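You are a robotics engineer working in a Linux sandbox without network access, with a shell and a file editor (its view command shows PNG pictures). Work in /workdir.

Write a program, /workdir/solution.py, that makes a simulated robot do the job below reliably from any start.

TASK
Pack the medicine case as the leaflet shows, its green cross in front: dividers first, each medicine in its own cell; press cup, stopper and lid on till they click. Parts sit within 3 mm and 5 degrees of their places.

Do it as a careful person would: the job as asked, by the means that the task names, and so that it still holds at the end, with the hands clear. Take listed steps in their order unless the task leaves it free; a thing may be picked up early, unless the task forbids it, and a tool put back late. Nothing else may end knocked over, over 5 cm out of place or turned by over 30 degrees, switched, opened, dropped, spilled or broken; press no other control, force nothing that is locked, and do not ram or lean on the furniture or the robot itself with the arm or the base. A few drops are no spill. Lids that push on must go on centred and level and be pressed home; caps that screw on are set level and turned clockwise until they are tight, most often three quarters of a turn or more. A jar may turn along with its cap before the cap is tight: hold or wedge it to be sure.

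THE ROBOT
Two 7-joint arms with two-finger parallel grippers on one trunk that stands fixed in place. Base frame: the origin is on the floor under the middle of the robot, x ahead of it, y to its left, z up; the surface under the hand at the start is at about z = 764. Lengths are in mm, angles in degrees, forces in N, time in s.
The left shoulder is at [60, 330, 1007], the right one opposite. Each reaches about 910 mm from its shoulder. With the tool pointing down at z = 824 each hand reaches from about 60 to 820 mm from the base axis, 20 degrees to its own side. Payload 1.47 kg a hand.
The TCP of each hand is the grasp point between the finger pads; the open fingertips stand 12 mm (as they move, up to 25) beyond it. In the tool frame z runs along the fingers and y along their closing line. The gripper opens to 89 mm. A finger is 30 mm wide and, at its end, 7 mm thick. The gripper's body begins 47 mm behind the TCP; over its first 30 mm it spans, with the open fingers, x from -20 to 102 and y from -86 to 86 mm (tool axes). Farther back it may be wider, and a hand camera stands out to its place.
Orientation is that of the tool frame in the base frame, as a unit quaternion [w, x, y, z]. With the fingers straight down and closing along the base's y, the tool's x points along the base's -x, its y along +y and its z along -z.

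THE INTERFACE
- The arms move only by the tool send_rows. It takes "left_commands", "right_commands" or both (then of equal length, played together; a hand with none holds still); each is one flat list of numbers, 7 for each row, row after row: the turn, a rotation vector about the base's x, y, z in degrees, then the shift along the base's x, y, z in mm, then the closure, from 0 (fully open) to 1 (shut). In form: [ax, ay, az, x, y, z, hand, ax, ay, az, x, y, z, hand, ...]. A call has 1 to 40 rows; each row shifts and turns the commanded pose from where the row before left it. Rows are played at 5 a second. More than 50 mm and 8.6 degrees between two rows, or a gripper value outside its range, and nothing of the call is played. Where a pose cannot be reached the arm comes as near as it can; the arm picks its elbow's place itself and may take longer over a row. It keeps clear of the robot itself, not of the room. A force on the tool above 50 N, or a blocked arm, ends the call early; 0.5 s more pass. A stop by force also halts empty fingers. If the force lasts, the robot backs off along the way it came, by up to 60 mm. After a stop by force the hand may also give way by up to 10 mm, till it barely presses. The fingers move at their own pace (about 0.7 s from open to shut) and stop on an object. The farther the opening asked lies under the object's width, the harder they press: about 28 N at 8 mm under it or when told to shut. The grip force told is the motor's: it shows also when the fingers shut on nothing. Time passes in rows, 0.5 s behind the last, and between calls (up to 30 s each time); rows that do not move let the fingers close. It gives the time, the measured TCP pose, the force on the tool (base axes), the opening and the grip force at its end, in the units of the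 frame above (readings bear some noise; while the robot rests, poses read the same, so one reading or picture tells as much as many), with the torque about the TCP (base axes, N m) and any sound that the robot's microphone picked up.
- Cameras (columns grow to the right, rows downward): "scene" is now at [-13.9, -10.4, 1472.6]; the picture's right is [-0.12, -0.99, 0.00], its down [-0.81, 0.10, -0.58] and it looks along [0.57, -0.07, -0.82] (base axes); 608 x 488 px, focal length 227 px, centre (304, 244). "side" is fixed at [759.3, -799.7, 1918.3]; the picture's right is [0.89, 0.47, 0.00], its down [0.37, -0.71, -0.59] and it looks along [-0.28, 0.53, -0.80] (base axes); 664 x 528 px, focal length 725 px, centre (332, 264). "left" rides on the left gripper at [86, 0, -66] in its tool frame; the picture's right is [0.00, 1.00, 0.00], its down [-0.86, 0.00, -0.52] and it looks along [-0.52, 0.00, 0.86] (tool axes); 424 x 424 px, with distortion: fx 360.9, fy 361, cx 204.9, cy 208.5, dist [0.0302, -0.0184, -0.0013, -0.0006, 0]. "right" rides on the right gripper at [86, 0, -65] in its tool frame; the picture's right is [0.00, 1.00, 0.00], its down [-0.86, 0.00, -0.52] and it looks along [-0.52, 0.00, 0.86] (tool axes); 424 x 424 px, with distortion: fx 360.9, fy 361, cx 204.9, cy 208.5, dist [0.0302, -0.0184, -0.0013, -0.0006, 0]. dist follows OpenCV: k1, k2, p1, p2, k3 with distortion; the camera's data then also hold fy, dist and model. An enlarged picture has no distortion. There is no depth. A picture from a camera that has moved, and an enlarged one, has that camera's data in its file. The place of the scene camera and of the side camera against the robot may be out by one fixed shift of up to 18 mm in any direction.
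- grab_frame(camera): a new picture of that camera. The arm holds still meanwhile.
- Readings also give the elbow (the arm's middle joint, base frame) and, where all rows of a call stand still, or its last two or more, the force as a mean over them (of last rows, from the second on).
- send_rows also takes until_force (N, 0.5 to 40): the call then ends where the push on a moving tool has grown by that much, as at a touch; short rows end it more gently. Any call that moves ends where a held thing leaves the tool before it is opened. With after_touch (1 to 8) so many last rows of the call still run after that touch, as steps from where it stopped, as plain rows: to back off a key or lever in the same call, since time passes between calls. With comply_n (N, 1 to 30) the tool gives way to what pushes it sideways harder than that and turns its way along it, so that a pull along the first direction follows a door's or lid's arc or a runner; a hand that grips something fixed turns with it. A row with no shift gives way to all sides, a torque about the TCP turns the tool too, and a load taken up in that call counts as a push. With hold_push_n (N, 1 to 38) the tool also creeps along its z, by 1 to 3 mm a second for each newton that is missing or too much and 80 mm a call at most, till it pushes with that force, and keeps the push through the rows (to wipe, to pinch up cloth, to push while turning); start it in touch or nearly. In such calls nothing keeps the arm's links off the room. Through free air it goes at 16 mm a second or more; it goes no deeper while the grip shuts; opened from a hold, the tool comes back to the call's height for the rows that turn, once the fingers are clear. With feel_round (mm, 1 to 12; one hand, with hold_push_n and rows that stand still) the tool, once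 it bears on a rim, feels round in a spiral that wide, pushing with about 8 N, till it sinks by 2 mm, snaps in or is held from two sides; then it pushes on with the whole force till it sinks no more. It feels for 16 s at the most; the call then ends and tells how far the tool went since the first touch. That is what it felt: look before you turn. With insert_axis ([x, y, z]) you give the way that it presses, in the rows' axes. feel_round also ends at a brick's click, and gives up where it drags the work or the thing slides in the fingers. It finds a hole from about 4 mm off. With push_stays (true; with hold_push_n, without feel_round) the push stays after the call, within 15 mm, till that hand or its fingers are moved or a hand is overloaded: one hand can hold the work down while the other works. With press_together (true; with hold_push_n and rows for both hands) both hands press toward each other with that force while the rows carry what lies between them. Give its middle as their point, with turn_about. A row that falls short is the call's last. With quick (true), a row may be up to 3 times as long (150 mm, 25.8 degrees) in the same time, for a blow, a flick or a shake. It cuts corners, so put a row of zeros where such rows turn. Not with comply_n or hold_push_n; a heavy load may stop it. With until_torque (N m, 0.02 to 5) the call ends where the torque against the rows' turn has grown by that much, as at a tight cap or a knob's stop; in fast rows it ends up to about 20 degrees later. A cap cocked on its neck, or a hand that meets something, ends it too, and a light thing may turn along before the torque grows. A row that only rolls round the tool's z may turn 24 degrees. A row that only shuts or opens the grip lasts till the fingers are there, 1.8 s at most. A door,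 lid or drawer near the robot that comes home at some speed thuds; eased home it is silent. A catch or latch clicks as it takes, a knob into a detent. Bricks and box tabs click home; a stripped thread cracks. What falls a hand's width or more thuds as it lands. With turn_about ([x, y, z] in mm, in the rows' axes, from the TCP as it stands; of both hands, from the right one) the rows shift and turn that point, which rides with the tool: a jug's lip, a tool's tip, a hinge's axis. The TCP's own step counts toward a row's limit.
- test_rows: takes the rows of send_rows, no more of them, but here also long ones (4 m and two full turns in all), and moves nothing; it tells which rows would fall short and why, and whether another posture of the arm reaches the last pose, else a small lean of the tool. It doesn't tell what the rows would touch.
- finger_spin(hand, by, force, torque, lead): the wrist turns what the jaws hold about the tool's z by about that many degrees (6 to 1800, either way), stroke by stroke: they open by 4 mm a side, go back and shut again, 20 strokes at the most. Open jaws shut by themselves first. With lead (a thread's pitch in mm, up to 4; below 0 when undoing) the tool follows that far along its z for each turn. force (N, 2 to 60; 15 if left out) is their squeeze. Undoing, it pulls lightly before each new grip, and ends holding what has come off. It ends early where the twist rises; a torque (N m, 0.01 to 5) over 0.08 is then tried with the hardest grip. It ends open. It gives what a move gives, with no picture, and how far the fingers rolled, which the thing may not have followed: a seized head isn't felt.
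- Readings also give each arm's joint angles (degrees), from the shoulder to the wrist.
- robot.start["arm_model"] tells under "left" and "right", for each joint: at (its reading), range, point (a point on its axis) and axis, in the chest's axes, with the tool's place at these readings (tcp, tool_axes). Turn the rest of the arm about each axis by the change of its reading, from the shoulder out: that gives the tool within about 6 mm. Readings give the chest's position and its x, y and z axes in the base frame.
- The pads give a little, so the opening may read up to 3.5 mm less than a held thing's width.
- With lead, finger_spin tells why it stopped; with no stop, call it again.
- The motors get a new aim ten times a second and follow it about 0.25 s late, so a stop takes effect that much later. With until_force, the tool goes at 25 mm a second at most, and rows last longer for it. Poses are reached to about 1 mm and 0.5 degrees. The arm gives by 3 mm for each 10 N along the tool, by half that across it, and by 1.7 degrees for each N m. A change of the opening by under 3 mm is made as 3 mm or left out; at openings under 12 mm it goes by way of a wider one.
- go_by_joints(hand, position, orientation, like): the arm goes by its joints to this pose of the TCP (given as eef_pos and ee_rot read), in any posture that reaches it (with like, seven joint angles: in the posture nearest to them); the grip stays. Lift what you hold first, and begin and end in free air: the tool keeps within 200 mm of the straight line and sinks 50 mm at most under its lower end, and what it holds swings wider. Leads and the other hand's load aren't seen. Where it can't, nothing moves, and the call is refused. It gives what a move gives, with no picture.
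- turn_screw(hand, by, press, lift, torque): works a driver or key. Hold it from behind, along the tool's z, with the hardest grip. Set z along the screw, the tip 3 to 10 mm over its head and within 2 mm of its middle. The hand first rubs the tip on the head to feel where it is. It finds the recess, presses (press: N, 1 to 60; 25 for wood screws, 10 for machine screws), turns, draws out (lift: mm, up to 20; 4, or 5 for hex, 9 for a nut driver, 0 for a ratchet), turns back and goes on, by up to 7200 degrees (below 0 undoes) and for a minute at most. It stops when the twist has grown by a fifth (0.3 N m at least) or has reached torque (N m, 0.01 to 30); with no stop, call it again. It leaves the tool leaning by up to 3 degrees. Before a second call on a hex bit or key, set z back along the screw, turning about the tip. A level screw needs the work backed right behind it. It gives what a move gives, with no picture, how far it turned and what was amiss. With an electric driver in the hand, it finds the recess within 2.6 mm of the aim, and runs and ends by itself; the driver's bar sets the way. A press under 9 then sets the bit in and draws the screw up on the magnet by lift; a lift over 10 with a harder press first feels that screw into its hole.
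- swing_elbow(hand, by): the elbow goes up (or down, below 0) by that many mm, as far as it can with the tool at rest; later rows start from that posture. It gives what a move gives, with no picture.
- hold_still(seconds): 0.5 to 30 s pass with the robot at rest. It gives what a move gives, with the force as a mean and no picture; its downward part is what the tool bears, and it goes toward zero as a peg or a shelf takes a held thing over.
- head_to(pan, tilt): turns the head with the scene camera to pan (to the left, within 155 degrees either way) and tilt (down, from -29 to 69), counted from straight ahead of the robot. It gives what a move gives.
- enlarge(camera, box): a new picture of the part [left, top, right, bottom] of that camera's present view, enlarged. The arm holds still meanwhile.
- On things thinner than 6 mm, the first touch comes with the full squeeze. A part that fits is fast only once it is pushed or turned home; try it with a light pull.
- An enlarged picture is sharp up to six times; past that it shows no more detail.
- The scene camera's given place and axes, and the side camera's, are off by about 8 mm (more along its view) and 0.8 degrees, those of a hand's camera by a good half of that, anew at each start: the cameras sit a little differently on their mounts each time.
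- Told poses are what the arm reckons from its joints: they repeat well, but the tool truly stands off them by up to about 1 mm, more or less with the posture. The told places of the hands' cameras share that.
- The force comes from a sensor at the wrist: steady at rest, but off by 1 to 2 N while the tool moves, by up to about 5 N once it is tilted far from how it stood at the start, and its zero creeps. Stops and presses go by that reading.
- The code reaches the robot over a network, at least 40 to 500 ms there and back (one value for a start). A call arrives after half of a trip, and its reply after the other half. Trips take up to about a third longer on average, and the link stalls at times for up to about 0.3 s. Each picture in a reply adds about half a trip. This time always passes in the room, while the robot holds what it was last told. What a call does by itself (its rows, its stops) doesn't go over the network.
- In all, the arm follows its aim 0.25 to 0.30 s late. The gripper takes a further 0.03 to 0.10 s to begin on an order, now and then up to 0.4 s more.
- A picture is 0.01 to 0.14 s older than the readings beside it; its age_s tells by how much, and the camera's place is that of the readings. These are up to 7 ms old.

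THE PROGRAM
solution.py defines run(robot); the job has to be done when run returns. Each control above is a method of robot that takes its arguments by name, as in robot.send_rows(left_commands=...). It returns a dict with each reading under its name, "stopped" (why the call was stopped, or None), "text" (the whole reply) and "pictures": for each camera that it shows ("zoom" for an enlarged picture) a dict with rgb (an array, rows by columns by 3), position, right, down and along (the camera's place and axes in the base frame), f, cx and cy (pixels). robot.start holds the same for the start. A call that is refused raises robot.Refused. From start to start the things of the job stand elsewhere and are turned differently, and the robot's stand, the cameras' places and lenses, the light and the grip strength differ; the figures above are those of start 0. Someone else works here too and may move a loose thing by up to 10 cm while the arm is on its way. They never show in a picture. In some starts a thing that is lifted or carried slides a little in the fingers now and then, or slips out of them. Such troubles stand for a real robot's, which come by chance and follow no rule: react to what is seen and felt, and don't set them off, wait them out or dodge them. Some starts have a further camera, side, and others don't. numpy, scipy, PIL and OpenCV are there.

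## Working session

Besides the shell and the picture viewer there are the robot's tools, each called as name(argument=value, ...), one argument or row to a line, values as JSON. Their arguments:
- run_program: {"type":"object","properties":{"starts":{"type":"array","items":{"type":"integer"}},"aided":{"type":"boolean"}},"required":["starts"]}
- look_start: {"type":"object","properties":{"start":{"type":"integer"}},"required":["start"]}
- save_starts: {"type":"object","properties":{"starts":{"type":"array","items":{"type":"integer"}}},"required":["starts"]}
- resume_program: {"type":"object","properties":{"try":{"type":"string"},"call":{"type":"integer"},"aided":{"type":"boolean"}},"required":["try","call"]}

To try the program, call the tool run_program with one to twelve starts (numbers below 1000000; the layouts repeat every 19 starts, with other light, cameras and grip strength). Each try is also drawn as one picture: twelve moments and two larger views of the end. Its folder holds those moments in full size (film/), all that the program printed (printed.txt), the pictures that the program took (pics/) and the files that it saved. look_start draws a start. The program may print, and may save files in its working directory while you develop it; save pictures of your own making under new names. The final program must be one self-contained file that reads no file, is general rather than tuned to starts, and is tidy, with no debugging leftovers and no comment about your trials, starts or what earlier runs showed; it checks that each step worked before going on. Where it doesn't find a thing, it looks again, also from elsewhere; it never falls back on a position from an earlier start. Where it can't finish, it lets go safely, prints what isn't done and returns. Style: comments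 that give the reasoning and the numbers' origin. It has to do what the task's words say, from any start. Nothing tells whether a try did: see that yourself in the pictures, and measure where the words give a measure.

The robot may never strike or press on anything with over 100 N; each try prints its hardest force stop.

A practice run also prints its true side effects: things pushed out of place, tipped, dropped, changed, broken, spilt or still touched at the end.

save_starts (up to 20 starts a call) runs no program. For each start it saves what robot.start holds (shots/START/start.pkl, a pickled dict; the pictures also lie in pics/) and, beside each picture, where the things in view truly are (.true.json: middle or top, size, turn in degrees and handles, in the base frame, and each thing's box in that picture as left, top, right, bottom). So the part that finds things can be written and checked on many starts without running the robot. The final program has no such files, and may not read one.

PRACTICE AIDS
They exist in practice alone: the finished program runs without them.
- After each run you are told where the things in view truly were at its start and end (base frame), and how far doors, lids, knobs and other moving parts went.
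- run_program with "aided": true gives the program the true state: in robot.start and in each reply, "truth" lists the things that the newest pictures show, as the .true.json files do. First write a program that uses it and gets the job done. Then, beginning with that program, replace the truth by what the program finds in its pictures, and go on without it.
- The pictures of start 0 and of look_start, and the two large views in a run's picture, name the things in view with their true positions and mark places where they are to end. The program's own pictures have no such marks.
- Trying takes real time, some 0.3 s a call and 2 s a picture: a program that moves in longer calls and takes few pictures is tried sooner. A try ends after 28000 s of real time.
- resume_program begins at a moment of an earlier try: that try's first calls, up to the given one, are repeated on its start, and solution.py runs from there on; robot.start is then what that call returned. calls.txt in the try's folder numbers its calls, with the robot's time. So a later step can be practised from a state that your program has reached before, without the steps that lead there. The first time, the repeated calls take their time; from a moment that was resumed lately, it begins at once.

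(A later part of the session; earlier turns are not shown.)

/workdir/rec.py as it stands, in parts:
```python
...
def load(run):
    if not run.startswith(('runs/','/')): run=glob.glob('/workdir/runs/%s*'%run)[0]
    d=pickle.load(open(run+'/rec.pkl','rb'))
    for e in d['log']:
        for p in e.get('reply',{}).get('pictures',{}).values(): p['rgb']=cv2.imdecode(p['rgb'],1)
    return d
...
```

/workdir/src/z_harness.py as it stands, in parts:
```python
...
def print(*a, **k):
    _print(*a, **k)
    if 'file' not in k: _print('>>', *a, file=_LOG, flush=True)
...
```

run_program(
  starts=[21,22],
  aided=true,
)

```text
start 21: the program ran to its end; ended at 498 s after 216 calls; force stops 0; side effects: none; picture: runs/014_start21/film.png
truly, at the start (base frame, mm): long divider middle [685.0, 200.0, 789.0], turned -90.0 degrees; short divider middle [520.0, 120.0, 789.0], turned -90.0 degrees; short divider middle [565.0, 120.0, 789.0], turned -90.0 degrees; short divider middle [610.0, 120.0, 789.0], turned -90.0 degrees; cough syrup bottle middle [646.0, -509.0, 809.0], turned -142.0 degrees; gauze roll middle [582.0, -305.0, 803.0], turned 138.0 degrees; tablet tube middle [481.0, -407.0, 801.0], turned -137.0 degrees; plaster carton middle [664.0, -333.0, 804.0], turned 134.0 degrees; eye drop bottle middle [475.0, -225.0, 805.0], turned 71.0 degrees; saline carton middle [613.0, -395.0, 804.0], turned -109.0 degrees; lotion bottle middle [645.0, -259.0, 810.0], turned 7.0 degrees; balm jar middle [513.0, -319.0, 802.0], turned -135.0 degrees; dosing cup middle [786.0, -337.0, 782.0], turned -23.0 degrees; tube stopper middle [795.0, -260.0, 782.0], turned -25.0 degrees; case lid middle [735.0, -90.0, 814.0], turned -90.0 degrees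; medicine case middle [580.0, -90.0, 792.0], turned -90.0 degrees
truly, at the end (base frame, mm): long divider middle [580.0, -91.0, 793.0], turned -90.0 degrees; short divider middle [579.0, -141.0, 793.0], turned 0.0 degrees; short divider middle [568.0, 110.0, 785.0], turned -82.0 degrees; short divider middle [610.0, 120.0, 789.0], turned -90.0 degrees; cough syrup bottle middle [646.0, -509.0, 809.0], turned -141.0 degrees; gauze roll middle [582.0, -305.0, 803.0], turned 138.0 degrees; tablet tube middle [481.0, -407.0, 801.0], turned -137.0 degrees; plaster carton middle [664.0, -333.0, 804.0], turned 134.0 degrees; eye drop bottle middle [475.0, -225.0, 805.0], turned 71.0 degrees; saline carton middle [613.0, -395.0, 804.0], turned -109.0 degrees; lotion bottle middle [645.0, -259.0, 810.0], turned 7.0 degrees; balm jar middle [513.0, -319.0, 802.0], turned -135.0 degrees; dosing cup middle [786.0, -337.0, 782.0], turned -23.0 degrees; tube stopper middle [795.0, -260.0, 782.0], turned -25.0 degrees; case lid middle [735.0, -90.0, 814.0], turned -90.0 degrees; medicine case middle [580.0, -90.0, 792.0], turned -90.0 degrees
truly, parts that move: right tool box catch turns from 0 (shut) to 100 (open) degrees: 0 at the start, 0 to 0 on the way, 0 at the end
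short divider 2: the left arm stopped: stopped in row 5 (left hand): the held thing left the tool; the commanded pose is now the measured one
wall 926 s, cpu 78 s, 216 calls, 47 pictures

start 22: the program ran to its end; ended at 2205 s after 1049 calls; force stops 0; side effects: none; picture: runs/014_start22/film.png
truly, at the start (base frame, mm): long divider middle [685.0, 400.0, 789.0], turned -90.0 degrees; short divider middle [520.0, 320.0, 789.0], turned -90.0 degrees; short divider middle [565.0, 320.0, 789.0], turned -90.0 degrees; short divider middle [610.0, 320.0, 789.0], turned -90.0 degrees; cough syrup bottle middle [655.0, -183.0, 809.0], turned 166.0 degrees; gauze roll middle [479.0, -193.0, 803.0], turned -81.0 degrees; tablet tube middle [486.0, -22.0, 801.0], turned 127.0 degrees; plaster carton middle [500.0, -270.0, 804.0], turned 123.0 degrees; eye drop bottle middle [718.0, -295.0, 805.0], turned -169.0 degrees; saline carton middle [608.0, -278.0, 804.0], turned 42.0 degrees; lotion bottle middle [562.0, -146.0, 810.0], turned -16.0 degrees; balm jar middle [568.0, -61.0, 802.0], turned 0.0 degrees; dosing cup middle [796.0, -168.0, 782.0], turned 17.0 degrees; tube stopper middle [692.0, -92.0, 782.0], turned 166.0 degrees; case lid middle [735.0, 110.0, 814.0], turned -90.0 degrees; medicine case middle [580.0, 110.0, 792.0], turned -90.0 degrees
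truly, at the end (base frame, mm): long divider middle [582.0, 109.0, 793.0], turned 90.0 degrees; short divider middle [582.0, 109.0, 793.0], turned 0.0 degrees; short divider middle [581.0, 58.0, 793.0], turned 0.0 degrees; short divider middle [610.0, 320.0, 789.0], turned -90.0 degrees; cough syrup bottle middle [608.0, 184.0, 813.0], turned -153.0 degrees; gauze roll middle [608.0, 134.0, 807.0], turned -42.0 degrees; tablet tube middle [610.0, 84.0, 805.0], turned 147.0 degrees; plaster carton middle [610.0, 33.0, 808.0], turned 89.0 degrees; eye drop bottle middle [727.0, -221.0, 805.0], turned -160.0 degrees; saline carton middle [551.0, 137.0, 808.0], turned 90.0 degrees; lotion bottle middle [551.0, 86.0, 814.0], turned 13.0 degrees; balm jar middle [552.0, 35.0, 806.0], turned -26.0 degrees; dosing cup middle [608.0, 184.0, 843.0], turned 57.0 degrees; tube stopper middle [610.0, 84.0, 836.0], turned -153.0 degrees; case lid middle [736.0, 110.0, 814.0], turned -90.0 degrees; medicine leaflet middle [930.0, 89.0, 897.0], turned -90.0 degrees
truly, parts that move: right tool box catch turns from 0 (shut) to 100 (open) degrees: 0 at the start, 0 to 0 on the way, 0 at the end
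short divider 3: there is no way to take the short divider 3
short divider 3: there is no way to take the short divider 3
short divider 3: there is no way to take the short divider 3
short divider 3: there is no way to take the short divider 3
short divider 3: there is no way to take the short divider 3
short divider 3: there is no way to take the short divider 3
balm: the balm is not where it was
eye drops: the right arm stopped: stopped in row 6 (right hand): the held thing left the tool; the commanded pose is now the measured one
wall 4895 s, cpu 346 s, 1049 calls, 183 pictures
```

```bash
cd /workdir && cat runs/014_start22/log.txt | cut -c1-170
```

```text
c12 t28 calib  [580.2 113.6 779. ] 79
c15 t33 calib  [582.4 109.9 779.7] 77
c17 t38 calib  [574.6 108.9 779.1] 79
c19 t42 calib  [578.8 107.5 780.1] 79
c21 t47 calib  [577.2 109.5 779.8] 77
c24 t54 calib  [576.7 111.7 779.4] 78
c29 t70 calib  [575.9 106.9 765.9] 79
c32 t76 calib  [581.  104.5 766.5] 79
c37 t84 calib  [586.7 111.7 770.8] 81
c40 t91 calib  [585.5 110.8 767.7] 84
c43 t97 calib  [580.  115.6 767. ] 79
c46 t102 calib  [575.3 112.7 766.3] 82
c70 t178 measure long divider at [685.2 399.8 772.1] tilt 0.0 e0.68 c0.46 s2.0
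c70 t178 off long divider [105.8 290.1  -3.6] 0.1
c70 t178 plan long divider left 0.1 3 True 0
c73 t186 hover long divider at [684.6 401.2 772.3] tilt 0.0 e0.81 c0.47 s0.8
c76 t193 closed long divider 2.9 24.5
c88 t218 held long divider at [579.  110.3 833. ] tilt 0.3 e0.85 c0.64 s1.1 [ 0.5  0.7  1.7 -0.2 -0.2 -0. ]
c93 t223 held long divider at [579.5 110.9 814.5] tilt 0.3 e0.83 c0.62 s1.0 [-0.3 -0.1  0.2 -0.1 -0.1 -0. ]
c96 t231 down long divider 0.9 [0.2 0.2 0.8] [ 0.7  0.6  0.9  0.3 -0.3 -0. ]
c110 t255 measure long divider at [580.5 110.3 775.5] tilt 0.0 e0.67 c0.71 s1.6
c110 t255 off long divider [ 0.9  0.6 -0.2] 0.1
c118 t271 measure short divider 1 at [564.5 320.1 771.2] tilt 0.0 e0.68 c0.52 s2.0
c118 t271 off short divider 1 [-15.  261.1  -4.5] 89.9
c118 t271 plan short divider 1 left 0.1 3 True 0
c123 t283 hover short divider 1 at [564.8 320.2 771.6] tilt 0.0 e0.84 c0.53 s1.0
c126 t290 closed short divider 1 2.9 24.9
c136 t307 held short divider 1 at [579.5  58.9 836.8] tilt 0.2 e0.85 c0.69 s1.0 [ 0.1 -0.2 -2.1  0.2 -0.6  0.2]
c141 t312 held short divider 1 at [579.   59.8 815.2] tilt 0.5 e0.83 c0.67 s1.0 [-0.1  0.1  0.3  0.   0.2  0.2]
c144 t321 down short divider 1 0.1 [ 0.   0.3 -0.3] [ 0.   0.1  0.1 -0.1 -0.2 -0. ]
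c155 t341 measure short divider 1 at [577.3  59.1 775.3] tilt 0.0 e0.75 c0.82 s1.8
c155 t341 off short divider 1 [-2.2 -0.6 -0.6] 0.1
c155 t341 plan short divider 1 left 0.0 3 True 0
c160 t360 hover short divider 1 at [577.3  59.3 775.5] tilt 0.0 e0.66 c0.66 s0.6
c163 t367 closed short divider 1 2.9 24.5
c172 t378 held short divider 1 at [581.6  60.  836.6] tilt 0.3 e0.82 c0.66 s1.0 [ 2.5 -0.2 -0.6  0.2 -0.1  0.5]
c177 t385 held short divider 1 at [579.4  59.2 814.8] tilt 1.7 e0.83 c0.66 s1.0 [ 0.3  0.1  1.2 -0.1  1.5 -0.3]
c180 t394 down short divider 1 -0.1 [-0.1  0.   0.2] [-0.2  0.  -0.1  0.2 -0.1  0.2]
c192 t415 measure short divider 1 at [577.5  59.3 775.5] tilt 0.0 e0.73 c0.81 s1.8
c192 t415 off short divider 1 [-1.6  0.1 -0.3] 0.2
c200 t437 measure short divider 2 at [518.3 319.9 771.1] tilt 0.0 e0.62 c0.50 s2.0
c200 t437 off short divider 2 [-60.9 210.   -4.7] 89.9
c200 t437 plan short divider 2 left 0.1 3 True 0
c203 t447 hover short divider 2 at [519.  320.4 771.4] tilt 0.0 e0.85 c0.46 s1.0
c206 t453 closed short divider 2 2.9 25.3
c217 t471 held short divider 2 at [580.2 109.8 835.1] tilt 2.5 e0.77 c0.68 s1.0 [ 1.2 -0.1  0.6  0.1  2.5  0. ]
c222 t476 held short divider 2 at [579.2 110.1 816. ] tilt 0.3 e0.83 c0.67 s1.0 [-0.2  0.1 -0.1  0.1  0.2  0.2]
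c225 t485 down short divider 2 0.4 [-0.2  0.3  0.5] [ 0.4  0.2  0.4 -0.1 -0.2  0. ]
c239 t510 measure short divider 2 at [581.  109.9 775.7] tilt 0.0 e0.82 c0.80 s1.8
c239 t510 off short divider 2 [ 2.  -0.  -0.3] 0.2
c239 t510 plan short divider 2 left 0.0 3 True 0
c244 t523 hover short divider 2 at [580.8 109.9 775.8] tilt 0.0 e0.73 c0.69 s0.6
c247 t529 closed short divider 2 2.9 24.9
c256 t542 held short divider 2 at [576.9 110.2 837. ] tilt 0.0 e0.81 c0.69 s1.0 [-0.7 -0.1 -0.9  0.1  0.1  0.2]
c261 t547 held short divider 2 at [577.6 110.6 816. ] tilt 0.1 e0.85 c0.67 s1.0 [-0.1 -0.1  0.1 -0.   0.1  0.1]
c263 t553 down short divider 2 6.0 [-0.2  0.3  0.5] [-0.7 -0.   6.   0.1  0.3 -0.3]
c267 t556 held short divider 2 at [579.3 110.5 811.6] tilt 1.9 e0.84 c0.68 s1.0 [ 0.8  0.2  4.6  0.   1.7 -0.3]
c270 t567 down short divider 2 0.3 [-0.4  0.4  0.4] [-0.1 -0.2  0.3 -0.2  0.1  0.3]
c282 t590 measure short divider 2 at [576.6 109.8 775.4] tilt 0.0 e0.77 c0.80 s1.8
c282 t590 off short divider 2 [-2.  -0.6 -0.6] 0.2
c282 t590 plan short divider 2 left 0.0 3 True 0
c287 t609 hover short divider 2 at [576.5 109.8 775.5] tilt 0.0 e0.81 c0.72 s0.6
c290 t615 closed short divider 2 2.9 24.7
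c299 t627 held short divider 2 at [580.8 110.4 837.2] tilt 0.4 e0.83 c0.77 s1.5 [ 1.8  0.  -0.5 -0.3 -0.7 -0.2]
c304 t632 held short divider 2 at [578.7 109.9 816.5] tilt 0.3 e0.86 c0.75 s1.5 [ 0.3  0.5 -0.3  0.1  0.1  0. ]
c307 t640 down short divider 2 0.5 [-0.6  0.1  0.5] [-0.1 -0.   0.5 -0.2 -0.3 -0.2]
c319 t661 measure short divider 2 at [579.2 110.4 775.3] tilt 0.0 e0.73 c0.80 s1.9
c319 t661 off short divider 2 [ 0.6  0.4 -0.8] 0.4
c327 t685 measure short divider 3 at [578.5  58.6 771.7] tilt 2.1 e0.59 c0.28 s0.5
c327 t685 off short divider 3 [   0.6 -102.6   -4.5] 89.7
>> short divider 3: there is no way to take the short divider 3
c337 t709 measure short divider 3 at [578.4  56.6 775.2] tilt 0.0 e0.67 c0.49 s0.6
c337 t709 off short divider 3 [   0.  -104.1   -0.9] 89.7
>> short divider 3: there is no way to take the short divider 3
c351 t746 measure short divider 3 at [576.8  59.8 777.7] tilt 0.0 e0.74 c0.58 s0.8
c351 t746 off short divider 3 [  -1.5 -100.9    1.6] 89.8
>> short divider 3: there is no way to take the short divider 3
c361 t770 measure short divider 3 at [576.9  56.5 778.2] tilt 0.0 e0.70 c0.34 s0.9
c361 t770 off short divider 3 [  -1.4 -104.2    2.1] 89.8
>> short divider 3: there is no way to take the short divider 3
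c371 t794 measure short divider 3 at [579.   57.4 774.4] tilt 0.0 e0.67 c0.50 s0.6
c371 t794 off short divider 3 [   0.6 -103.4   -1.7] 89.7
>> short divider 3: there is no way to take the short divider 3
c385 t832 measure short divider 3 at [577.   59.9 777.8] tilt 0.6 e0.80 c0.58 s0.8
c385 t832 off short divider 3 [  -1.6 -100.9    1.7] 89.7
>> short divider 3: there is no way to take the short divider 3
c390 t847 measure plasters at [ 499.2 -270.9  771.7] tilt 0.0 e0.68 c0.70 s2.0
c390 t847 off plasters [-106.9 -304.9   -4.4] 33.7
c390 t847 plan plasters right 0.2 31 True 0
c393 t859 hover plasters at [ 498.6 -271.1  770.9] tilt 0.0 e0.82 c0.81 s1.0
c396 t865 closed plasters 30.4 13.2
c410 t890 held plasters at [606.5  33.6 836.3] tilt 0.0 e0.56 c0.78 s1.4 [ 0.5  0.3 -0.7 -0.1  0.5 -0.5]
c415 t895 held plasters at [605.3  33.2 815.3] tilt 0.5 e0.57 c0.77 s1.4 [ 0.   0.2  0.2 -0.1 -0.  -0. ]
c418 t903 down plasters 0.1 [0.  0.  0.9] [ 1.1 -0.   0.1 -0.2  0.3 -0.5]
c429 t925 measure plasters at [606.   33.5 775.4] tilt 0.0 e0.71 c0.74 s1.7
c429 t925 off plasters [ 0.7 -0.4 -0.3] 1.0
c439 t951 measure tablet tube at [484.7 -22.7 772.3] tilt 0.0 e0.66 c0.72 s2.0
c439 t951 off tablet tube [-120.4 -107.3   -3.5] 0.0
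c439 t951 plan tablet tube right 1.6 36 True 0
c442 t982 hover tablet tube at [484.8 -22.5 772.4] tilt 0.0 e0.69 c0.73 s1.0
c445 t988 closed tablet tube 35.9 18.8
c453 t1001 held tablet tube at [604.9  84.  865.1] tilt 0.6 e0.57 c0.71 s1.7 [ 1.1 -0.2  1.7  0.3  0.6  0.3]
c458 t1008 held tablet tube at [604.7  83.3 813.9] tilt 1.2 e0.53 c0.73 s1.7 [ 0.5 -0.   1.6  0.2  1.1  0.6]
c461 t1017 down tablet tube -1.5 [-0.6 -0.1  2.2] [-0.5 -0.9 -1.5  0.2  0.1 -0. ]
c472 t1038 measure tablet tube at [604.5  84.7 775.8] tilt 0.0 e0.72 c0.58 s1.8
c472 t1038 off tablet tube [-0.7  0.1  0.2] 0.0
c478 t1056 measure gauze at [ 478.1 -193.7  772.6] tilt 0.0 e0.58 c0.78 s2.0
c478 t1056 off gauze [-127.1 -329.    -3. ] 0.0
c478 t1056 plan gauze right 1.0 36 True 10
c481 t1078 hover gauze at [ 478.5 -193.7  772.8] tilt 0.0 e0.57 c0.72 s1.0
c484 t1084 closed gauze 35.6 13.1
c497 t1106 held gauze at [604.2 136.1 853.9] tilt 0.4 e0.55 c0.64 s1.7 [ 1.2 -0.4  2.3  0.4  0.4 -0.1]
c502 t1112 held gauze at [603.9 134.5 815.7] tilt 0.4 e0.52 c0.74 s1.7 [-0.3  0.  -0.   0.  -0.1  0.3]
c505 t1121 down gauze -0.6 [-1.2 -0.4  3.3] [-0.7 -0.2 -0.6 -0.2  0.3  0.1]
c518 t1146 measure gauze at [604.4 135.1 776.2] tilt 0.0 e0.51 c0.43 s1.9
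c518 t1146 off gauze [-0.8 -0.2  0.5] 0.0
c526 t1167 measure syrup at [ 654.  -183.3  772.2] tilt 0.0 e0.75 c0.60 s2.0
c526 t1167 off syrup [  48.8 -369.3   -3.4] 0.0
c526 t1167 plan syrup right 2.0 23.2 True 20
c530 t1183 hover syrup at [ 653.9 -183.3  772.1] tilt 0.0 e0.63 c0.64 s1.0
c533 t1190 closed syrup 22.9 27.7
c545 t1210 held syrup at [604.3 186.3 852.2] tilt 0.4 e0.67 c0.59 s1.6 [-0.1 -0.1  4.4  0.2  0.2  0.1]
c550 t1219 held syrup at [603.8 185.5 815.7] tilt 0.4 e0.65 c0.59 s1.6 [ 0.1 -0.2  0.5 -0.1  0.3  0.3]
c553 t1228 down syrup -0.7 [-0.4  0.6  2.5] [-0.8 -1.2 -0.7 -0.1  0.1  0. ]
c564 t1248 measure syrup at [604.3 185.3 775.4] tilt 0.0 e0.65 c0.61 s1.8
c564 t1248 off syrup [-0.8 -0.9 -0.1] 0.0
c575 t1275 measure stopper at [690.8 -92.1 772.6] tilt 0.0 e0.73 c0.83 s2.0
c575 t1275 off stopper [  86.3 -176.8  -53.2] 0.0
c575 t1275 off stopper [  86.3 -176.8  -53.2] 0.0
c575 t1275 plan stopper right 2.0 36 True 10
c577 t1286 hover stopper at [690.9 -92.3 772.9] tilt 0.0 e0.72 c0.81 s1.0
c580 t1292 closed stopper 35.6 27.6
c588 t1305 held stopper at [604.   84.8 854.3] tilt 0.5 e0.55 c0.76 s1.7 [ 1.4  0.3  2.5 -0.6  0.5 -0.2]
c593 t1312 held stopper at [603.   83.4 838. ] tilt 0.4 e0.53 c0.78 s1.7 [-0.2 -0.2 -0.2 -0.1 -0.2 -0.2]
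c596 t1319 down stopper 1.8 [-0.7  0.3  0.8] [-1.2 -0.5  1.8 -0.3  0.3  0.2]
c596 t1319 press  0.8 1.8 []
c597 t1320 press  2.1 1.7 []
c598 t1322 press  4.6 1.6 []
c599 t1323 press  5.1 1.5 []
c600 t1324 press  7.9 1.5 []
c601 t1326 press  9.1 1.4 []
c602 t1327 press  11.4 1.4 []
c603 t1329 press  12.2 1.4 []
c604 t1331 press  14.3 1.3 []
c605 t1332 press  15.4 1.3 []
c606 t1334 press  16.1 1.2 []
c607 t1335 press  18.6 0.8 []
c608 t1336 press  19.5 0.8 []
c609 t1338 press  21.5 0.9 []
c610 t1340 press  22.5 0.8 []
  [c611 heard] snap
c611 t1341 press  23.9 -0.1 ['snap']
c623 t1365 measure stopper at [602.9  83.6 826.6] tilt 0.0 e0.58 c0.70 s1.4
c623 t1365 off stopper [-1.4 -0.6  1.7] 0.0
c623 t1365 plan stopper left 2.8 36 True 0
c628 t1391 hover stopper at [603.1  83.4 827.6] tilt 0.0 e0.71 c0.64 s0.8
c631 t1396 closed stopper 35.9 22.2
c640 t1409 held stopper at [605.4  84.2 855.4] tilt 0.4 e0.66 c0.70 s1.6 [ 0.   0.5 -0.9  0.  -0.2 -0. ]
c645 t1414 held stopper at [606.8  83.8 836.6] tilt 0.3 e0.67 c0.68 s1.6 [-0.  -0.1  0.3 -0.1  0.1 -0. ]
c648 t1420 down stopper 2.1 [-0.3  0.8  0.8] [ 1.3 -0.1  2.1 -0.1 -0.3 -0.1]
c648 t1420 press  0.8 2.1 []
c649 t1421 press  2.8 2.1 []
c650 t1423 press  5.6 2.0 []
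c651 t1424 press  6.9 2.0 []
c652 t1426 press  9.6 1.9 []
c653 t1427 press  11.2 1.8 []
c654 t1429 press  13.5 1.7 []
c655 t1430 press  15.0 1.8 []
c656 t1432 press  18.1 1.7 []
c657 t1433 press  18.8 1.6 []
c658 t1435 press  21.0 1.6 []
c659 t1436 press  22.4 1.6 []
c660 t1438 press  23.6 1.6 []
c661 t1439 press  26.0 1.5 []
c662 t1441 press  27.3 1.3 []
c663 t1442 press  28.5 1.2 []
c664 t1444 press  28.1 1.2 []
c665 t1445 press  28.4 0.5 []
c666 t1446 press  27.1 -0.4 []
c667 t1448 press  27.5 -0.8 []
c668 t1449 press  29.5 -0.9 []
c681 t1468 measure stopper at [607.3  84.8 826.3] tilt 0.0 e0.57 c0.73 s1.4
c681 t1468 off stopper [0.4 1.2 0. ] 0.0
c687 t1485 press  1.0 4.9 []
c688 t1486 press  3.4 4.9 []
c689 t1488 press  5.3 4.8 []
c690 t1489 press  6.4 4.8 []
c691 t1491 press  9.4 4.8 []
c692 t1492 press  10.6 4.7 []
c693 t1494 press  13.7 4.7 []
c694 t1495 press  15.2 4.6 []
c695 t1496 press  17.5 4.6 []
c696 t1498 press  19.2 4.5 []
c697 t1499 press  22.1 4.6 []
c698 t1501 press  22.9 4.6 []
c699 t1502 press  25.8 4.4 []
c700 t1504 press  27.3 4.3 []
c701 t1505 press  29.4 4.5 []
c702 t1506 press  30.7 4.5 []
c703 t1508 press  32.4 4.3 []
c704 t1509 press  34.6 4.2 []
c705 t1511 press  36.9 4.3 []
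c706 t1512 press  38.7 4.3 []
c707 t1514 press  39.1 4.2 []
c708 t1515 press  41.7 4.1 []
c709 t1517 press  42.8 4.2 []
c710 t1518 press  44.5 4.2 []
c711 t1520 press  46.1 4.2 []
c720 t1534 measure stopper at [608.4  84.  826.7] tilt 0.0 e0.59 c0.73 s1.4
c720 t1534 off stopper [1.5 0.4 0. ] 0.0
c724 t1547 press  0.3 4.2 []
c725 t1548 press  2.8 4.2 []
c726 t1550 press  4.7 4.1 []
c727 t1551 press  5.7 4.1 []
c728 t1552 press  8.7 4.1 []
c729 t1554 press  10.3 4.1 []
c730 t1556 press  13.2 4.4 []
c731 t1557 press  14.1 4.3 []
c732 t1558 press  16.9 4.3 []
c733 t1560 press  18.4 4.2 []
c734 t1561 press  21.6 4.0 []
c735 t1563 press  22.4 4.0 []
c736 t1564 press  25.5 3.9 []
c737 t1566 press  26.3 3.8 []
c738 t1567 press  29.0 3.9 []
c739 t1569 press  30.5 4.1 []
c740 t1570 press  32.8 4.1 []
c741 t1572 press  34.2 3.8 []
c742 t1573 press  35.0 3.8 []
c743 t1575 press  37.7 3.9 []
c744 t1576 press  38.8 3.9 []
c745 t1578 press  42.0 3.8 []
c746 t1579 press  43.6 3.8 []
c747 t1581 press  45.1 3.8 []
c748 t1582 press  45.0 3.8 []
c749 t1584 press  45.0 3.8 []
c750 t1585 press  46.6 3.8 []
c759 t1600 measure stopper at [607.9  84.  826.7] tilt 0.0 e0.58 c0.74 s1.4
c759 t1600 off stopper [1.  0.4 0. ] 0.0
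c763 t1613 press  0.8 4.4 []
c764 t1614 press  2.3 4.4 []
c765 t1616 press  5.6 4.3 []
c766 t1617 press  7.0 4.7 []
c767 t1618 press  9.6 4.6 []
c768 t1620 press  11.0 4.6 []
c769 t1621 press  14.0 4.3 []
c770 t1623 press  14.7 4.2 []
c771 t1624 press  17.8 4.1 []
c772 t1626 press  19.2 4.1 []
c773 t1627 press  21.1 4.1 []
c774 t1629 press  22.9 4.1 []
c775 t1630 press  26.0 4.2 []
c776 t1632 press  26.6 4.1 []
c777 t1633 press  29.7 4.2 []
c778 t1634 press  30.2 4.2 []
c779 t1636 press  33.3 4.1 []
c780 t1638 press  34.1 4.0 []
c781 t1639 press  35.4 4.0 []
c782 t1640 press  38.3 4.0 []
c783 t1642 press  39.0 4.0 []
c784 t1643 press  42.4 3.9 []
c785 t1645 press  43.7 3.9 []
c786 t1646 press  45.6 3.9 []
c795 t1661 measure stopper at [609.3  83.2 826.2] tilt 0.0 e0.58 c0.71 s1.4
c795 t1661 off stopper [ 2.4 -0.5  0. ] 0.0
c799 t1673 press  1.0 5.0 []
c800 t1675 press  2.8 5.0 []
c801 t1676 press  5.4 4.9 []
c802 t1678 press  7.6 4.9 []
c803 t1679 press  9.9 4.9 []
c804 t1681 press  11.4 4.8 []
c805 t1682 press  14.3 4.7 []
c806 t1684 press  15.8 4.7 []
c807 t1685 press  18.0 4.7 []
c808 t1686 press  19.5 4.7 []
c809 t1688 press  22.6 4.7 []
c810 t1689 press  23.5 4.5 []
c811 t1691 press  26.7 4.4 []
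c812 t1692 press  27.3 4.6 []
c813 t1694 press  30.4 4.6 []
c814 t1695 press  31.5 4.6 []
c815 t1697 press  34.0 4.5 []
c816 t1698 press  35.4 4.3 []
c817 t1700 press  36.4 4.3 []
c818 t1701 press  39.1 4.5 []
c819 t1703 press  40.3 4.5 []
c820 t1704 press  42.9 4.4 []
c821 t1706 press  44.4 4.4 []
c822 t1707 press  44.5 4.4 []
c823 t1708 press  46.0 4.4 []
c833 t1731 measure cup at [ 796.7 -168.2  772.1] tilt 0.0 e0.71 c0.82 s2.0
c833 t1731 off cup [ 192.4 -353.5  -60.3] 0.0
c833 t1731 off cup [ 192.4 -353.5  -60.3] 0.0
c833 t1731 plan cup right 3.8 29.6 True 20
c837 t1744 hover cup at [ 796.7 -168.6  772.1] tilt 0.0 e0.82 c0.83 s1.0
c840 t1750 closed cup 29.9 19.4
c853 t1772 held cup at [604.  183.9 871.3] tilt 0.6 e0.72 c0.83 s1.6 [-0.8  0.2  0.6 -0.1 -0.  -0. ]
c858 t1777 held cup at [607.7 183.4 852.6] tilt 0.9 e0.71 c0.84 s1.5 [-0.1  0.  -0.  -0.2  0.3  0.1]
c861 t1783 down cup 2.2 [0.5 0.8 0.8] [ 0.2 -0.2  2.2  0.3 -0.3 -0. ]
c861 t1783 press  0.8 2.2 []
c862 t1785 press  2.7 2.1 []
c863 t1786 press  3.9 2.1 []
c864 t1788 press  4.9 2.0 []
c865 t1789 press  6.5 2.0 []
c866 t1791 press  7.5 1.9 []
c867 t1792 press  9.3 1.6 []
c868 t1794 press  10.4 1.6 []
c869 t1795 press  12.2 1.6 []
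c870 t1797 press  12.8 1.5 []
c871 t1798 press  14.7 1.2 []
  [c872 heard] snap
c872 t1800 press  12.9 -1.4 ['snap']
c885 t1827 measure cup at [607.2 183.9 833.2] tilt 0.0 e0.73 c0.70 s0.8
c885 t1827 off cup [0.  0.3 1.7] 0.0
c896 t1855 measure balm at [568.4 -62.  772.3] tilt 0.0 e0.63 c0.76 s2.0
c896 t1855 off balm [ 17.7 -95.9  -3.3] 0.0
c896 t1855 plan balm right 0.0 30 True 0
c899 t1877 hover balm at [565.4 -64.2 772.5] tilt 0.0 e0.15 c-0.02 s1.0
>> balm: the balm is not where it was
c904 t1886 measure balm at [ 542.8 -100.2  785.7] tilt 52.4 e0.18 c0.09 s2.0
c909 t1896 measure balm at [528.  -99.5 772.2] tilt 0.0 e0.61 c0.76 s2.0
c909 t1896 off balm [ -22.7 -133.4   -3.4] 0.0
c909 t1896 plan balm right 0.0 30 True 0
c911 t1910 hover balm at [527.9 -99.3 772.1] tilt 0.0 e0.61 c0.77 s1.0
c914 t1916 closed balm 29.9 23.3
c922 t1928 held balm at [550.3  34.2 864.6] tilt 0.3 e0.56 c0.80 s1.5 [ 0.2  0.4  0.2 -0.   0.3  0. ]
c927 t1934 held balm at [550.1  34.9 815.1] tilt 0.6 e0.57 c0.81 s1.5 [-0.2 -0.3 -0.3  0.3 -0.1 -0. ]
c930 t1943 down balm 0.1 [0.2 0.6 0.7] [ 0.1  0.7  0.1  0.3 -0.   0. ]
c941 t1963 measure balm at [551.5  35.  775.4] tilt 0.0 e0.56 c0.82 s1.8
c941 t1963 off balm [ 0.8  0.8 -0.1] 0.0
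c951 t1988 measure lotion at [ 562.7 -147.1  772.5] tilt 0.0 e0.69 c0.73 s2.0
c951 t1988 off lotion [  12.1 -232.    -3. ] 0.0
c951 t1988 plan lotion right 0.0 22.8 True 0
c954 t2005 hover lotion at [ 562.8 -147.1  772.4] tilt 0.0 e0.67 c0.72 s1.0
c957 t2011 closed lotion 22.4 23.6
c965 t2024 held lotion at [550.5  85.  843. ] tilt 1.1 e0.57 c0.77 s1.6 [ 0.1 -0.4  2.2  0.5  1.1  0.5]
c970 t2029 held lotion at [550.9  85.  815.5] tilt 0.2 e0.53 c0.79 s1.6 [ 0.4  0.3 -0.1 -0.  -0.2  0.4]
c973 t2038 down lotion -1.0 [-0.3 -0.3  3.4] [ 0.2  0.7 -1.  -0.2 -0.   0.1]
c984 t2058 measure lotion at [550.8  85.8 775.6] tilt 0.0 e0.61 c0.75 s1.7
c984 t2058 off lotion [-0.1  0.5  0.1] 0.0
c990 t2077 measure saline at [ 608.9 -278.8  772. ] tilt 0.0 e0.59 c0.79 s2.0
c990 t2077 off saline [  57.9 -414.8   -3.5] 47.5
c990 t2077 plan saline right 3.7 31 True 0
c993 t2086 hover saline at [ 608.4 -278.   771.1] tilt 0.0 e0.75 c0.84 s1.0
c996 t2093 closed saline 30.7 13.4
c1011 t2119 held saline at [549.9 136.2 855.3] tilt 0.7 e0.59 c0.80 s1.4 [-0.3 -0.6  0.1  0.6 -0.4 -0.4]
c1016 t2125 held saline at [549.6 136.7 815.2] tilt 0.4 e0.66 c0.79 s1.4 [-0.4  0.2  0.4  0.2 -0.3  0.4]
c1019 t2134 down saline 0.5 [0.2 0.5 0.6] [-0.3  0.4  0.5 -0.   0.3  0. ]
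c1030 t2158 measure saline at [550.3 136.7 775.6] tilt 0.0 e0.72 c0.71 s1.9
c1030 t2158 off saline [-0.   0.1  0.1] 0.1
c1041 t2185 measure eye drops at [ 719.2 -295.5  772.5] tilt 0.0 e0.69 c0.77 s2.0
c1041 t2185 off eye drops [ 168.8 -482.8   -3.1] 0.0
c1041 t2185 plan eye drops right 0.9 17.8 True 10
c1043 t2194 hover eye drops at [ 719.  -295.4  772.4] tilt 0.0 e0.61 c0.76 s1.0
c1046 t2200 closed eye drops 17.7 19.5
  [c1049 stopped] stopped in row 6 (right hand): the held thing left the tool; the commanded pose is now the measured one
  [c1049 heard] thud
>> eye drops: the right arm stopped: stopped in row 6 (right hand): the held thing left the tool; the commanded pose is now the measured one
>> wall 4895 s, cpu 346 s, 1049 calls, 183 pictures
```

```bash
cd /workdir && cat runs/014_start21/log.txt | cut -c1-170; ls runs/014_start21; head -5 runs/014_start21/calls.txt
```

```text
c12 t28 calib  [580.7 -95.5 764.8] 74
c14 t33 calib  [576.1 -92.1 764.3] 83
c18 t42 calib  [581.2 -89.5 762.7] 79
c20 t46 calib  [577.8 -87.  763.8] 78
c23 t52 calib  [582.1 -85.9 763.8] 73
c25 t56 calib  [585.7 -90.  764.8] 80
c31 t75 calib  [581.1 -92.3 771.8] 72
c34 t80 calib  [580.9 -90.5 772.5] 80
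c37 t86 calib  [577.7 -90.4 771.9] 78
c40 t92 calib  [578.7 -89.7 772.5] 85
c43 t98 calib  [577.4 -91.6 772.4] 78
c46 t105 calib  [578.5 -93.  772.1] 82
c74 t189 measure long divider at [686. 198. 771.] tilt 0.0 e0.70 c0.50 s2.0
c74 t189 off long divider [106.4 289.3  -3.2] 0.1
c74 t189 plan long divider left 0.3 3 True 0
c76 t196 hover long divider at [685.5 197.2 770.8] tilt 0.0 e0.87 c0.48 s0.9
c79 t202 closed long divider 2.8 25.0
c89 t220 held long divider at [577.7 -91.4 834.8] tilt 0.3 e0.77 c0.71 s1.2 [-0.   0.3 -0.2 -0.   0.1  0. ]
c94 t226 held long divider at [578.5 -90.3 814.5] tilt 0.2 e0.74 c0.70 s1.2 [-0.  -0.3  0.3  0.5 -0.1 -0.1]
c97 t234 down long divider 0.9 [-0.1  0.3  0.7] [-1.3 -0.6  0.9  0.   0.2  0. ]
c114 t272 measure long divider at [578.4 -91.1 775.9] tilt 0.0 e0.68 c0.76 s1.8
c114 t272 off long divider [-1.  -0.4  1.3] 0.1
c123 t293 measure short divider 1 at [520.5 119.1 771.6] tilt 0.0 e0.70 c0.56 s2.0
c123 t293 off short divider 1 [-58.7 260.6  -3.1] 89.9
c123 t293 plan short divider 1 left 0.5 3 True 0
c129 t310 hover short divider 1 at [520.  119.3 771.4] tilt 0.0 e0.84 c0.53 s1.0
c132 t317 closed short divider 1 2.8 25.0
c141 t331 held short divider 1 at [ 577.8 -141.8  835.4] tilt 0.5 e0.79 c0.68 s1.5 [-0.4  0.5 -1.2  0.3 -0.2  0. ]
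c146 t336 held short divider 1 at [ 577.6 -141.3  814.4] tilt 0.2 e0.79 c0.68 s1.5 [-0.1  0.1  0.   0.1 -0.   0. ]
c149 t345 down short divider 1 1.2 [0.7 0.1 0.7] [-0.3 -0.3  1.2  0.1 -0.2 -0.1]
c160 t367 measure short divider 1 at [ 581.4 -142.1  776.7] tilt 0.0 e0.83 c0.80 s1.8
c160 t367 off short divider 1 [ 3.4 -0.9  1.6] 0.3
c160 t367 plan short divider 1 right 0.0 3 True 0
c165 t380 hover short divider 1 at [ 579.2 -141.8  776.9] tilt 0.0 e0.81 c0.66 s0.6
c168 t386 closed short divider 1 2.8 25.1
c177 t399 held short divider 1 at [ 574.4 -140.8  833.8] tilt 0.4 e0.69 c0.73 s1.0 [-4.5  0.3  0.5 -0.1 -0.6  0.3]
c182 t406 held short divider 1 at [ 579.3 -142.4  814.3] tilt 0.6 e0.72 c0.76 s0.9 [ 0.   0.1  0.3 -0.3  0.1 -0.1]
c185 t415 down short divider 1 -0.5 [ 0.4 -0.1  0.4] [ 0.7  0.7 -0.5 -0.4 -0.   0. ]
c197 t438 measure short divider 1 at [ 578.5 -142.4  776.9] tilt 0.0 e0.80 c0.81 s1.8
c197 t438 off short divider 1 [0.5 0.1 1.6] 0.1
c206 t473 measure short divider 2 at [565.3 119.1 771.7] tilt 0.0 e0.72 c0.59 s2.0
c206 t473 off short divider 2 [-13.1 210.8  -3.5] 89.9
c206 t473 plan short divider 2 left 0.7 3 True 0
c210 t486 hover short divider 2 at [564.9 118.9 771.4] tilt 0.0 e0.94 c0.63 s1.0
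c213 t493 closed short divider 2 2.8 24.7
  [c216 stopped] stopped in row 5 (left hand): the held thing left the tool; the commanded pose is now the measured one
>> short divider 2: the left arm stopped: stopped in row 5 (left hand): the held thing left the tool; the commanded pose is now the measured one
>> wall 926 s, cpu 78 s, 216 calls, 47 pictures
calls.txt
film
film.png
log.txt
pics
printed.txt
rec.pkl
solution.py
1 0.9 s send_rows
2 3.9 s send_rows
3 8.1 s go_by_joints
4 9.2 s send_rows
5 11.9 s send_rows
```

View /workdir/runs/014_start22/film.png

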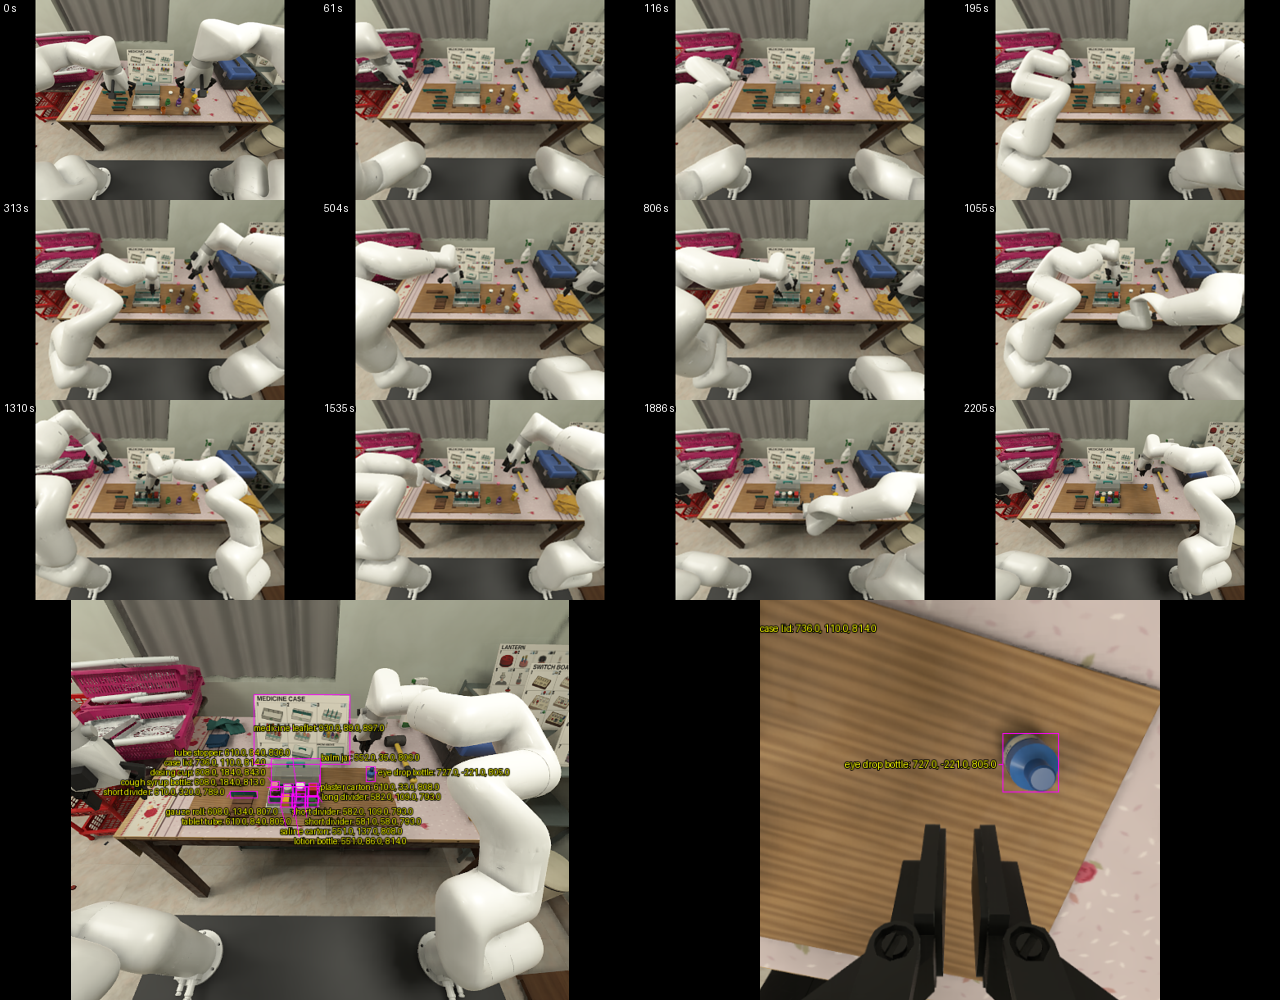

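```bash
cd /workdir && cat > tr.py <<'E'
# truth trace: prints each change of a thing's true pose
import sys,pickle,glob,numpy as np
run=glob.glob('/workdir/runs/%s*'%sys.argv[1])[0]; d=pickle.load(open(run+'/rec.pkl','rb')); last={}
want=sys.argv[2:] 
for i,e in enumerate([dict(reply=d['start'],tag='')]+d['log']):
    for t in e.get('reply',{}).get('truth') or []:
        n=t['name']
        if n=='short divider' or (want and not any(w in n for w in want)): continue
        k=tuple(t['centre'])+(t['yaw'],)
        if last.get(n)!=k and n in last: print('c%d'%i,e['tag'],'|',n,[int(x) for x in k],{a:b for a,b in t.items() if a not in('name','centre','yaw','size','box','boxes','handles')} if '-v' in sys.argv else '')
        last[n]=k
E
python3 tr.py 014_start22 "medicine case" plaster "tablet" "long div" | head -60; python3 - <<'E'
import pickle,numpy as np
d=pickle.load(open('/workdir/runs/014_start22/rec.pkl','rb'))
print([t for t in d['start']['truth'] if 'case' in t['name'] or 'plaster' in t['name']])
for i in list(range(593,614)):
    e=d['log'][i]; r=e['reply']; print(i+1,e['call'],np.round(np.array(e['kw'].get('right_commands',[0]*7)).reshape(-1,7).sum(0)[3:6],2),len(e['kw'].get('right_commands',[]))//7,r['t'],r['right_eef_pos'],r['right_wrist_force'])
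print(d['log'][600]['reply']['text'])
E
```

```text
c77 closed long divider | long divider [685, 400, 804, -90] 
c78 closed long divider | long divider [685, 400, 834, -90] 
c79 closed long divider | long divider [646, 231, 896, 172] 
c80 closed long divider | long divider [647, 232, 895, 172] 
c81 closed long divider | long divider [580, 111, 849, 90] 
c89 held long divider | long divider [581, 111, 852, 90] 
c90 held long divider | long divider [580, 112, 830, 90] 
c91 held long divider | long divider [580, 111, 831, 90] 
c95 held long divider | long divider [581, 111, 795, 90] 
c95 held long divider | medicine case [580, 111, 792, -90] 
c96 held long divider | long divider [581, 111, 793, 90] 
c96 held long divider | medicine case [581, 111, 792, -90] 
c127 closed short divider 1 | long divider [580, 111, 793, 90] 
c127 closed short divider 1 | tablet tube [485, -22, 801, 127] 
c127 closed short divider 1 | medicine case [580, 111, 792, -90] 
c143 held short divider 1 | medicine case [580, 110, 792, -90] 
c145 down short divider 1 | long divider [580, 110, 793, 90] 
c165 closed short divider 1 | long divider [579, 110, 793, 90] 
c165 closed short divider 1 | medicine case [579, 110, 792, -90] 
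c206 hover short divider 2 | plaster carton [500, -270, 804, 124] 
c263 held short divider 2 | medicine case [578, 110, 792, -90] 
c264 down short divider 2 | long divider [579, 111, 793, 90] 
c264 down short divider 2 | medicine case [579, 110, 792, -90] 
c269 held short divider 2 | long divider [579, 110, 793, 90] 
c269 held short divider 2 | medicine case [579, 110, 792, -89] 
c306 held short divider 2 | medicine case [578, 110, 792, -90] 
c307 held short divider 2 | long divider [579, 111, 793, 90] 
c396 hover plasters | plaster carton [500, -271, 804, 123] 
c397 closed plasters | plaster carton [500, -271, 819, 123] 
c398 closed plasters | plaster carton [500, -271, 849, 123] 
c400 closed plasters | plaster carton [500, -271, 848, 123] 
c403 closed plasters | plaster carton [607, 34, 868, 90] 
c411 held plasters | plaster carton [606, 34, 867, 89] 
c412 held plasters | plaster carton [606, 34, 848, 89] 
c413 held plasters | plaster carton [606, 34, 847, 89] 
c417 held plasters | plaster carton [606, 34, 811, 89] 
c418 held plasters | plaster carton [607, 34, 808, 89] 
c418 held plasters | medicine case [579, 110, 792, -90] 
c419 down plasters | plaster carton [606, 34, 808, 89] 
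c445 hover tablet tube | tablet tube [486, -23, 801, 127] 
c446 closed tablet tube | tablet tube [485, -23, 816, 127] 
c447 closed tablet tube | tablet tube [486, -23, 845, 127] 
c448 closed tablet tube | tablet tube [606, 84, 895, 148] 
c454 held tablet tube | tablet tube [606, 84, 896, 149] 
c455 held tablet tube | tablet tube [605, 84, 845, 149] 
c459 held tablet tube | tablet tube [605, 84, 847, 149] 
c460 held tablet tube | tablet tube [605, 85, 811, 149] 
c461 held tablet tube | tablet tube [605, 85, 805, 149] 
c462 down tablet tube | tablet tube [605, 85, 805, 151] 
c554 down syrup | medicine case [579, 111, 792, -90] 
c595 held stopper | tablet tube [604, 84, 805, 151] 
c600 press  | tablet tube [604, 85, 805, 151] 
c600 press  | plaster carton [607, 34, 808, 89] 
c601 press  | tablet tube [605, 85, 805, 151] 
c604 press  | tablet tube [606, 86, 805, 151] 
c607 press  | tablet tube [607, 86, 805, 151] 
c607 press  | plaster carton [607, 35, 808, 89] 
c608 press  | tablet tube [607, 87, 805, 151] 
c609 press  | tablet tube [608, 87, 805, 151] 
c611 press  | tablet tube [608, 88, 805, 151] 
[{'name': 'plaster carton', 'centre': [500.0, -270.0, 804.0], 'size': [31.0, 42.0, 64.0], 'yaw': 123.0, 'tilt': 0, 'foot_top_z': [772.0, 836.0]}, {'name': 'case lid', 'centre': [735.0, 110.0, 814.0], 'size': [214.0, 120.0, 84.0], 'yaw': -90.0, 'tilt': 0, 'foot_top_z': [772.0, 856.0]}, {'name': 'medicine case', 'centre': [580.0, 110.0, 792.0], 'size': [206.0, 112.0, 40.0], 'yaw': -90.0, 'tilt': 0, 'foot_top_z': [772.0, 812.0]}]
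594 send_rows [ 0.05 -0.13 -0.2 ] 1 1314.6 [601.3, 79.2, 873.6] [-0.3, 0.5, 0.0]
595 send_rows [ 0.  0. -8.] 4 1316.2 [600.7, 78.9, 865.1] [-0.8, 0.4, -0.4]
596 send_rows [ 0.  0. -7.] 7 1318.6 [601.3, 79.3, 862.3] [-0.7, 0.3, 0.7]
597 send_rows [ 0.   0.  -1.5] 3 1320.0 [601.4, 79.3, 862.2] [-0.6, 0.2, 2.0]
598 send_rows [ 0.   0.  -1.5] 3 1321.5 [601.7, 79.4, 862.1] [-1.3, -0.3, 4.5]
599 send_rows [ 0.   0.  -1.5] 3 1323.0 [601.4, 79.1, 862.0] [-0.5, 0.4, 5.0]
600 send_rows [ 0.   0.  -1.5] 3 1324.4 [602.3, 79.4, 862.0] [-1.5, -0.2, 7.8]
601 send_rows [ 0.   0.  -1.5] 3 1326.0 [602.5, 79.5, 861.9] [-1.3, -0.1, 9.0]
602 send_rows [ 0.   0.  -1.5] 3 1327.4 [602.8, 79.7, 861.9] [-2.1, -0.6, 11.3]
603 send_rows [ 0.   0.  -1.5] 3 1329.0 [603.1, 80.1, 861.9] [-1.7, -0.8, 12.1]
604 send_rows [ 0.   0.  -1.5] 3 1330.6 [603.2, 80.3, 861.8] [-2.1, -0.4, 14.2]
605 send_rows [ 0.   0.  -1.5] 3 1332.0 [603.6, 80.5, 861.8] [-2.2, -0.5, 15.3]
606 send_rows [ 0.   0.  -1.5] 3 1333.5 [603.6, 80.7, 861.7] [-1.2, -0.3, 16.0]
607 send_rows [ 0.   0.  -1.5] 3 1335.0 [604.2, 81.2, 861.3] [-2.0, -0.7, 18.5]
608 send_rows [ 0.   0.  -1.5] 3 1336.5 [604.6, 81.3, 861.3] [-2.2, -0.5, 19.4]
609 send_rows [ 0.   0.  -1.5] 3 1338.0 [604.9, 81.6, 861.4] [-1.6, -0.5, 21.4]
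610 send_rows [ 0.   0.  -1.5] 3 1339.6 [605.4, 82.0, 861.3] [-1.9, -0.6, 22.4]
611 send_rows [ 0.   0.  -1.5] 3 1341.0 [605.5, 82.0, 860.4] [-2.7, -1.2, 23.8]
612 send_rows [ 0.   0.  20.6] 7 1343.3 [601.5, 79.1, 861.1] [0.1, 0.9, 2.4]
613 send_rows [0. 0. 0.] 1 1344.5 [601.1, 79.1, 859.9] [-0.8, 0.3, 0.1]
614 send_rows [ 0.25 -0.13 20.  ] 3 1346.0 [601.5, 79.0, 880.0] [-0.5, 0.4, -0.3]
t: 1326.0
left_eef_pos: [604.3, 325.1, 1095.0]
left_ee_rot: [0.142, 0.692, 0.692, -0.147]
left_wrist_force: [-0.3, 0.6, 0.7]
left_mean force: [-0.39, 0.67, 0.7]
left_wrist_torque: [-0.06, -0.08, 0.02]
left_gripper_width: 88.4
left_gripper_force: 0.1
left_joint angles: [-165.9, -18.2, 149.3, 77.3, 31.8, 93.8, 74.4]
left_elbow: [196.9, 323.0, 1271.0]
right_eef_pos: [602.5, 79.5, 861.9]
right_ee_rot: [-0.049, 0.852, 0.516, 0.07]
right_wrist_force: [-1.3, -0.1, 9.0]
right_mean force: [-1.59, -0.22, 8.89]
right_wrist_torque: [-0.09, -0.07, 0.05]
right_gripper_width: 35.6
right_gripper_force: 28.1
right_joint angles: [32.8, 40.9, 4.0, 78.4, 2.9, 52.2, -28.3]
right_elbow: [253.2, -201.0, 1193.9]
right joints allow a turn about the tool's z of: [220.0, -170.0]
chest position: [-0.2, 0.0, 1007.1]
chest axes: [[1.0, 0.0, 0.0002], [0.0, 1.0, 0.0], [-0.0002, 0.0, 1.0]]
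head pan, tilt: [0.1, 50.0]Exception ignored on flushing sys.stdout:
BrokenPipeError: [Errno 32] Broken pipe
```

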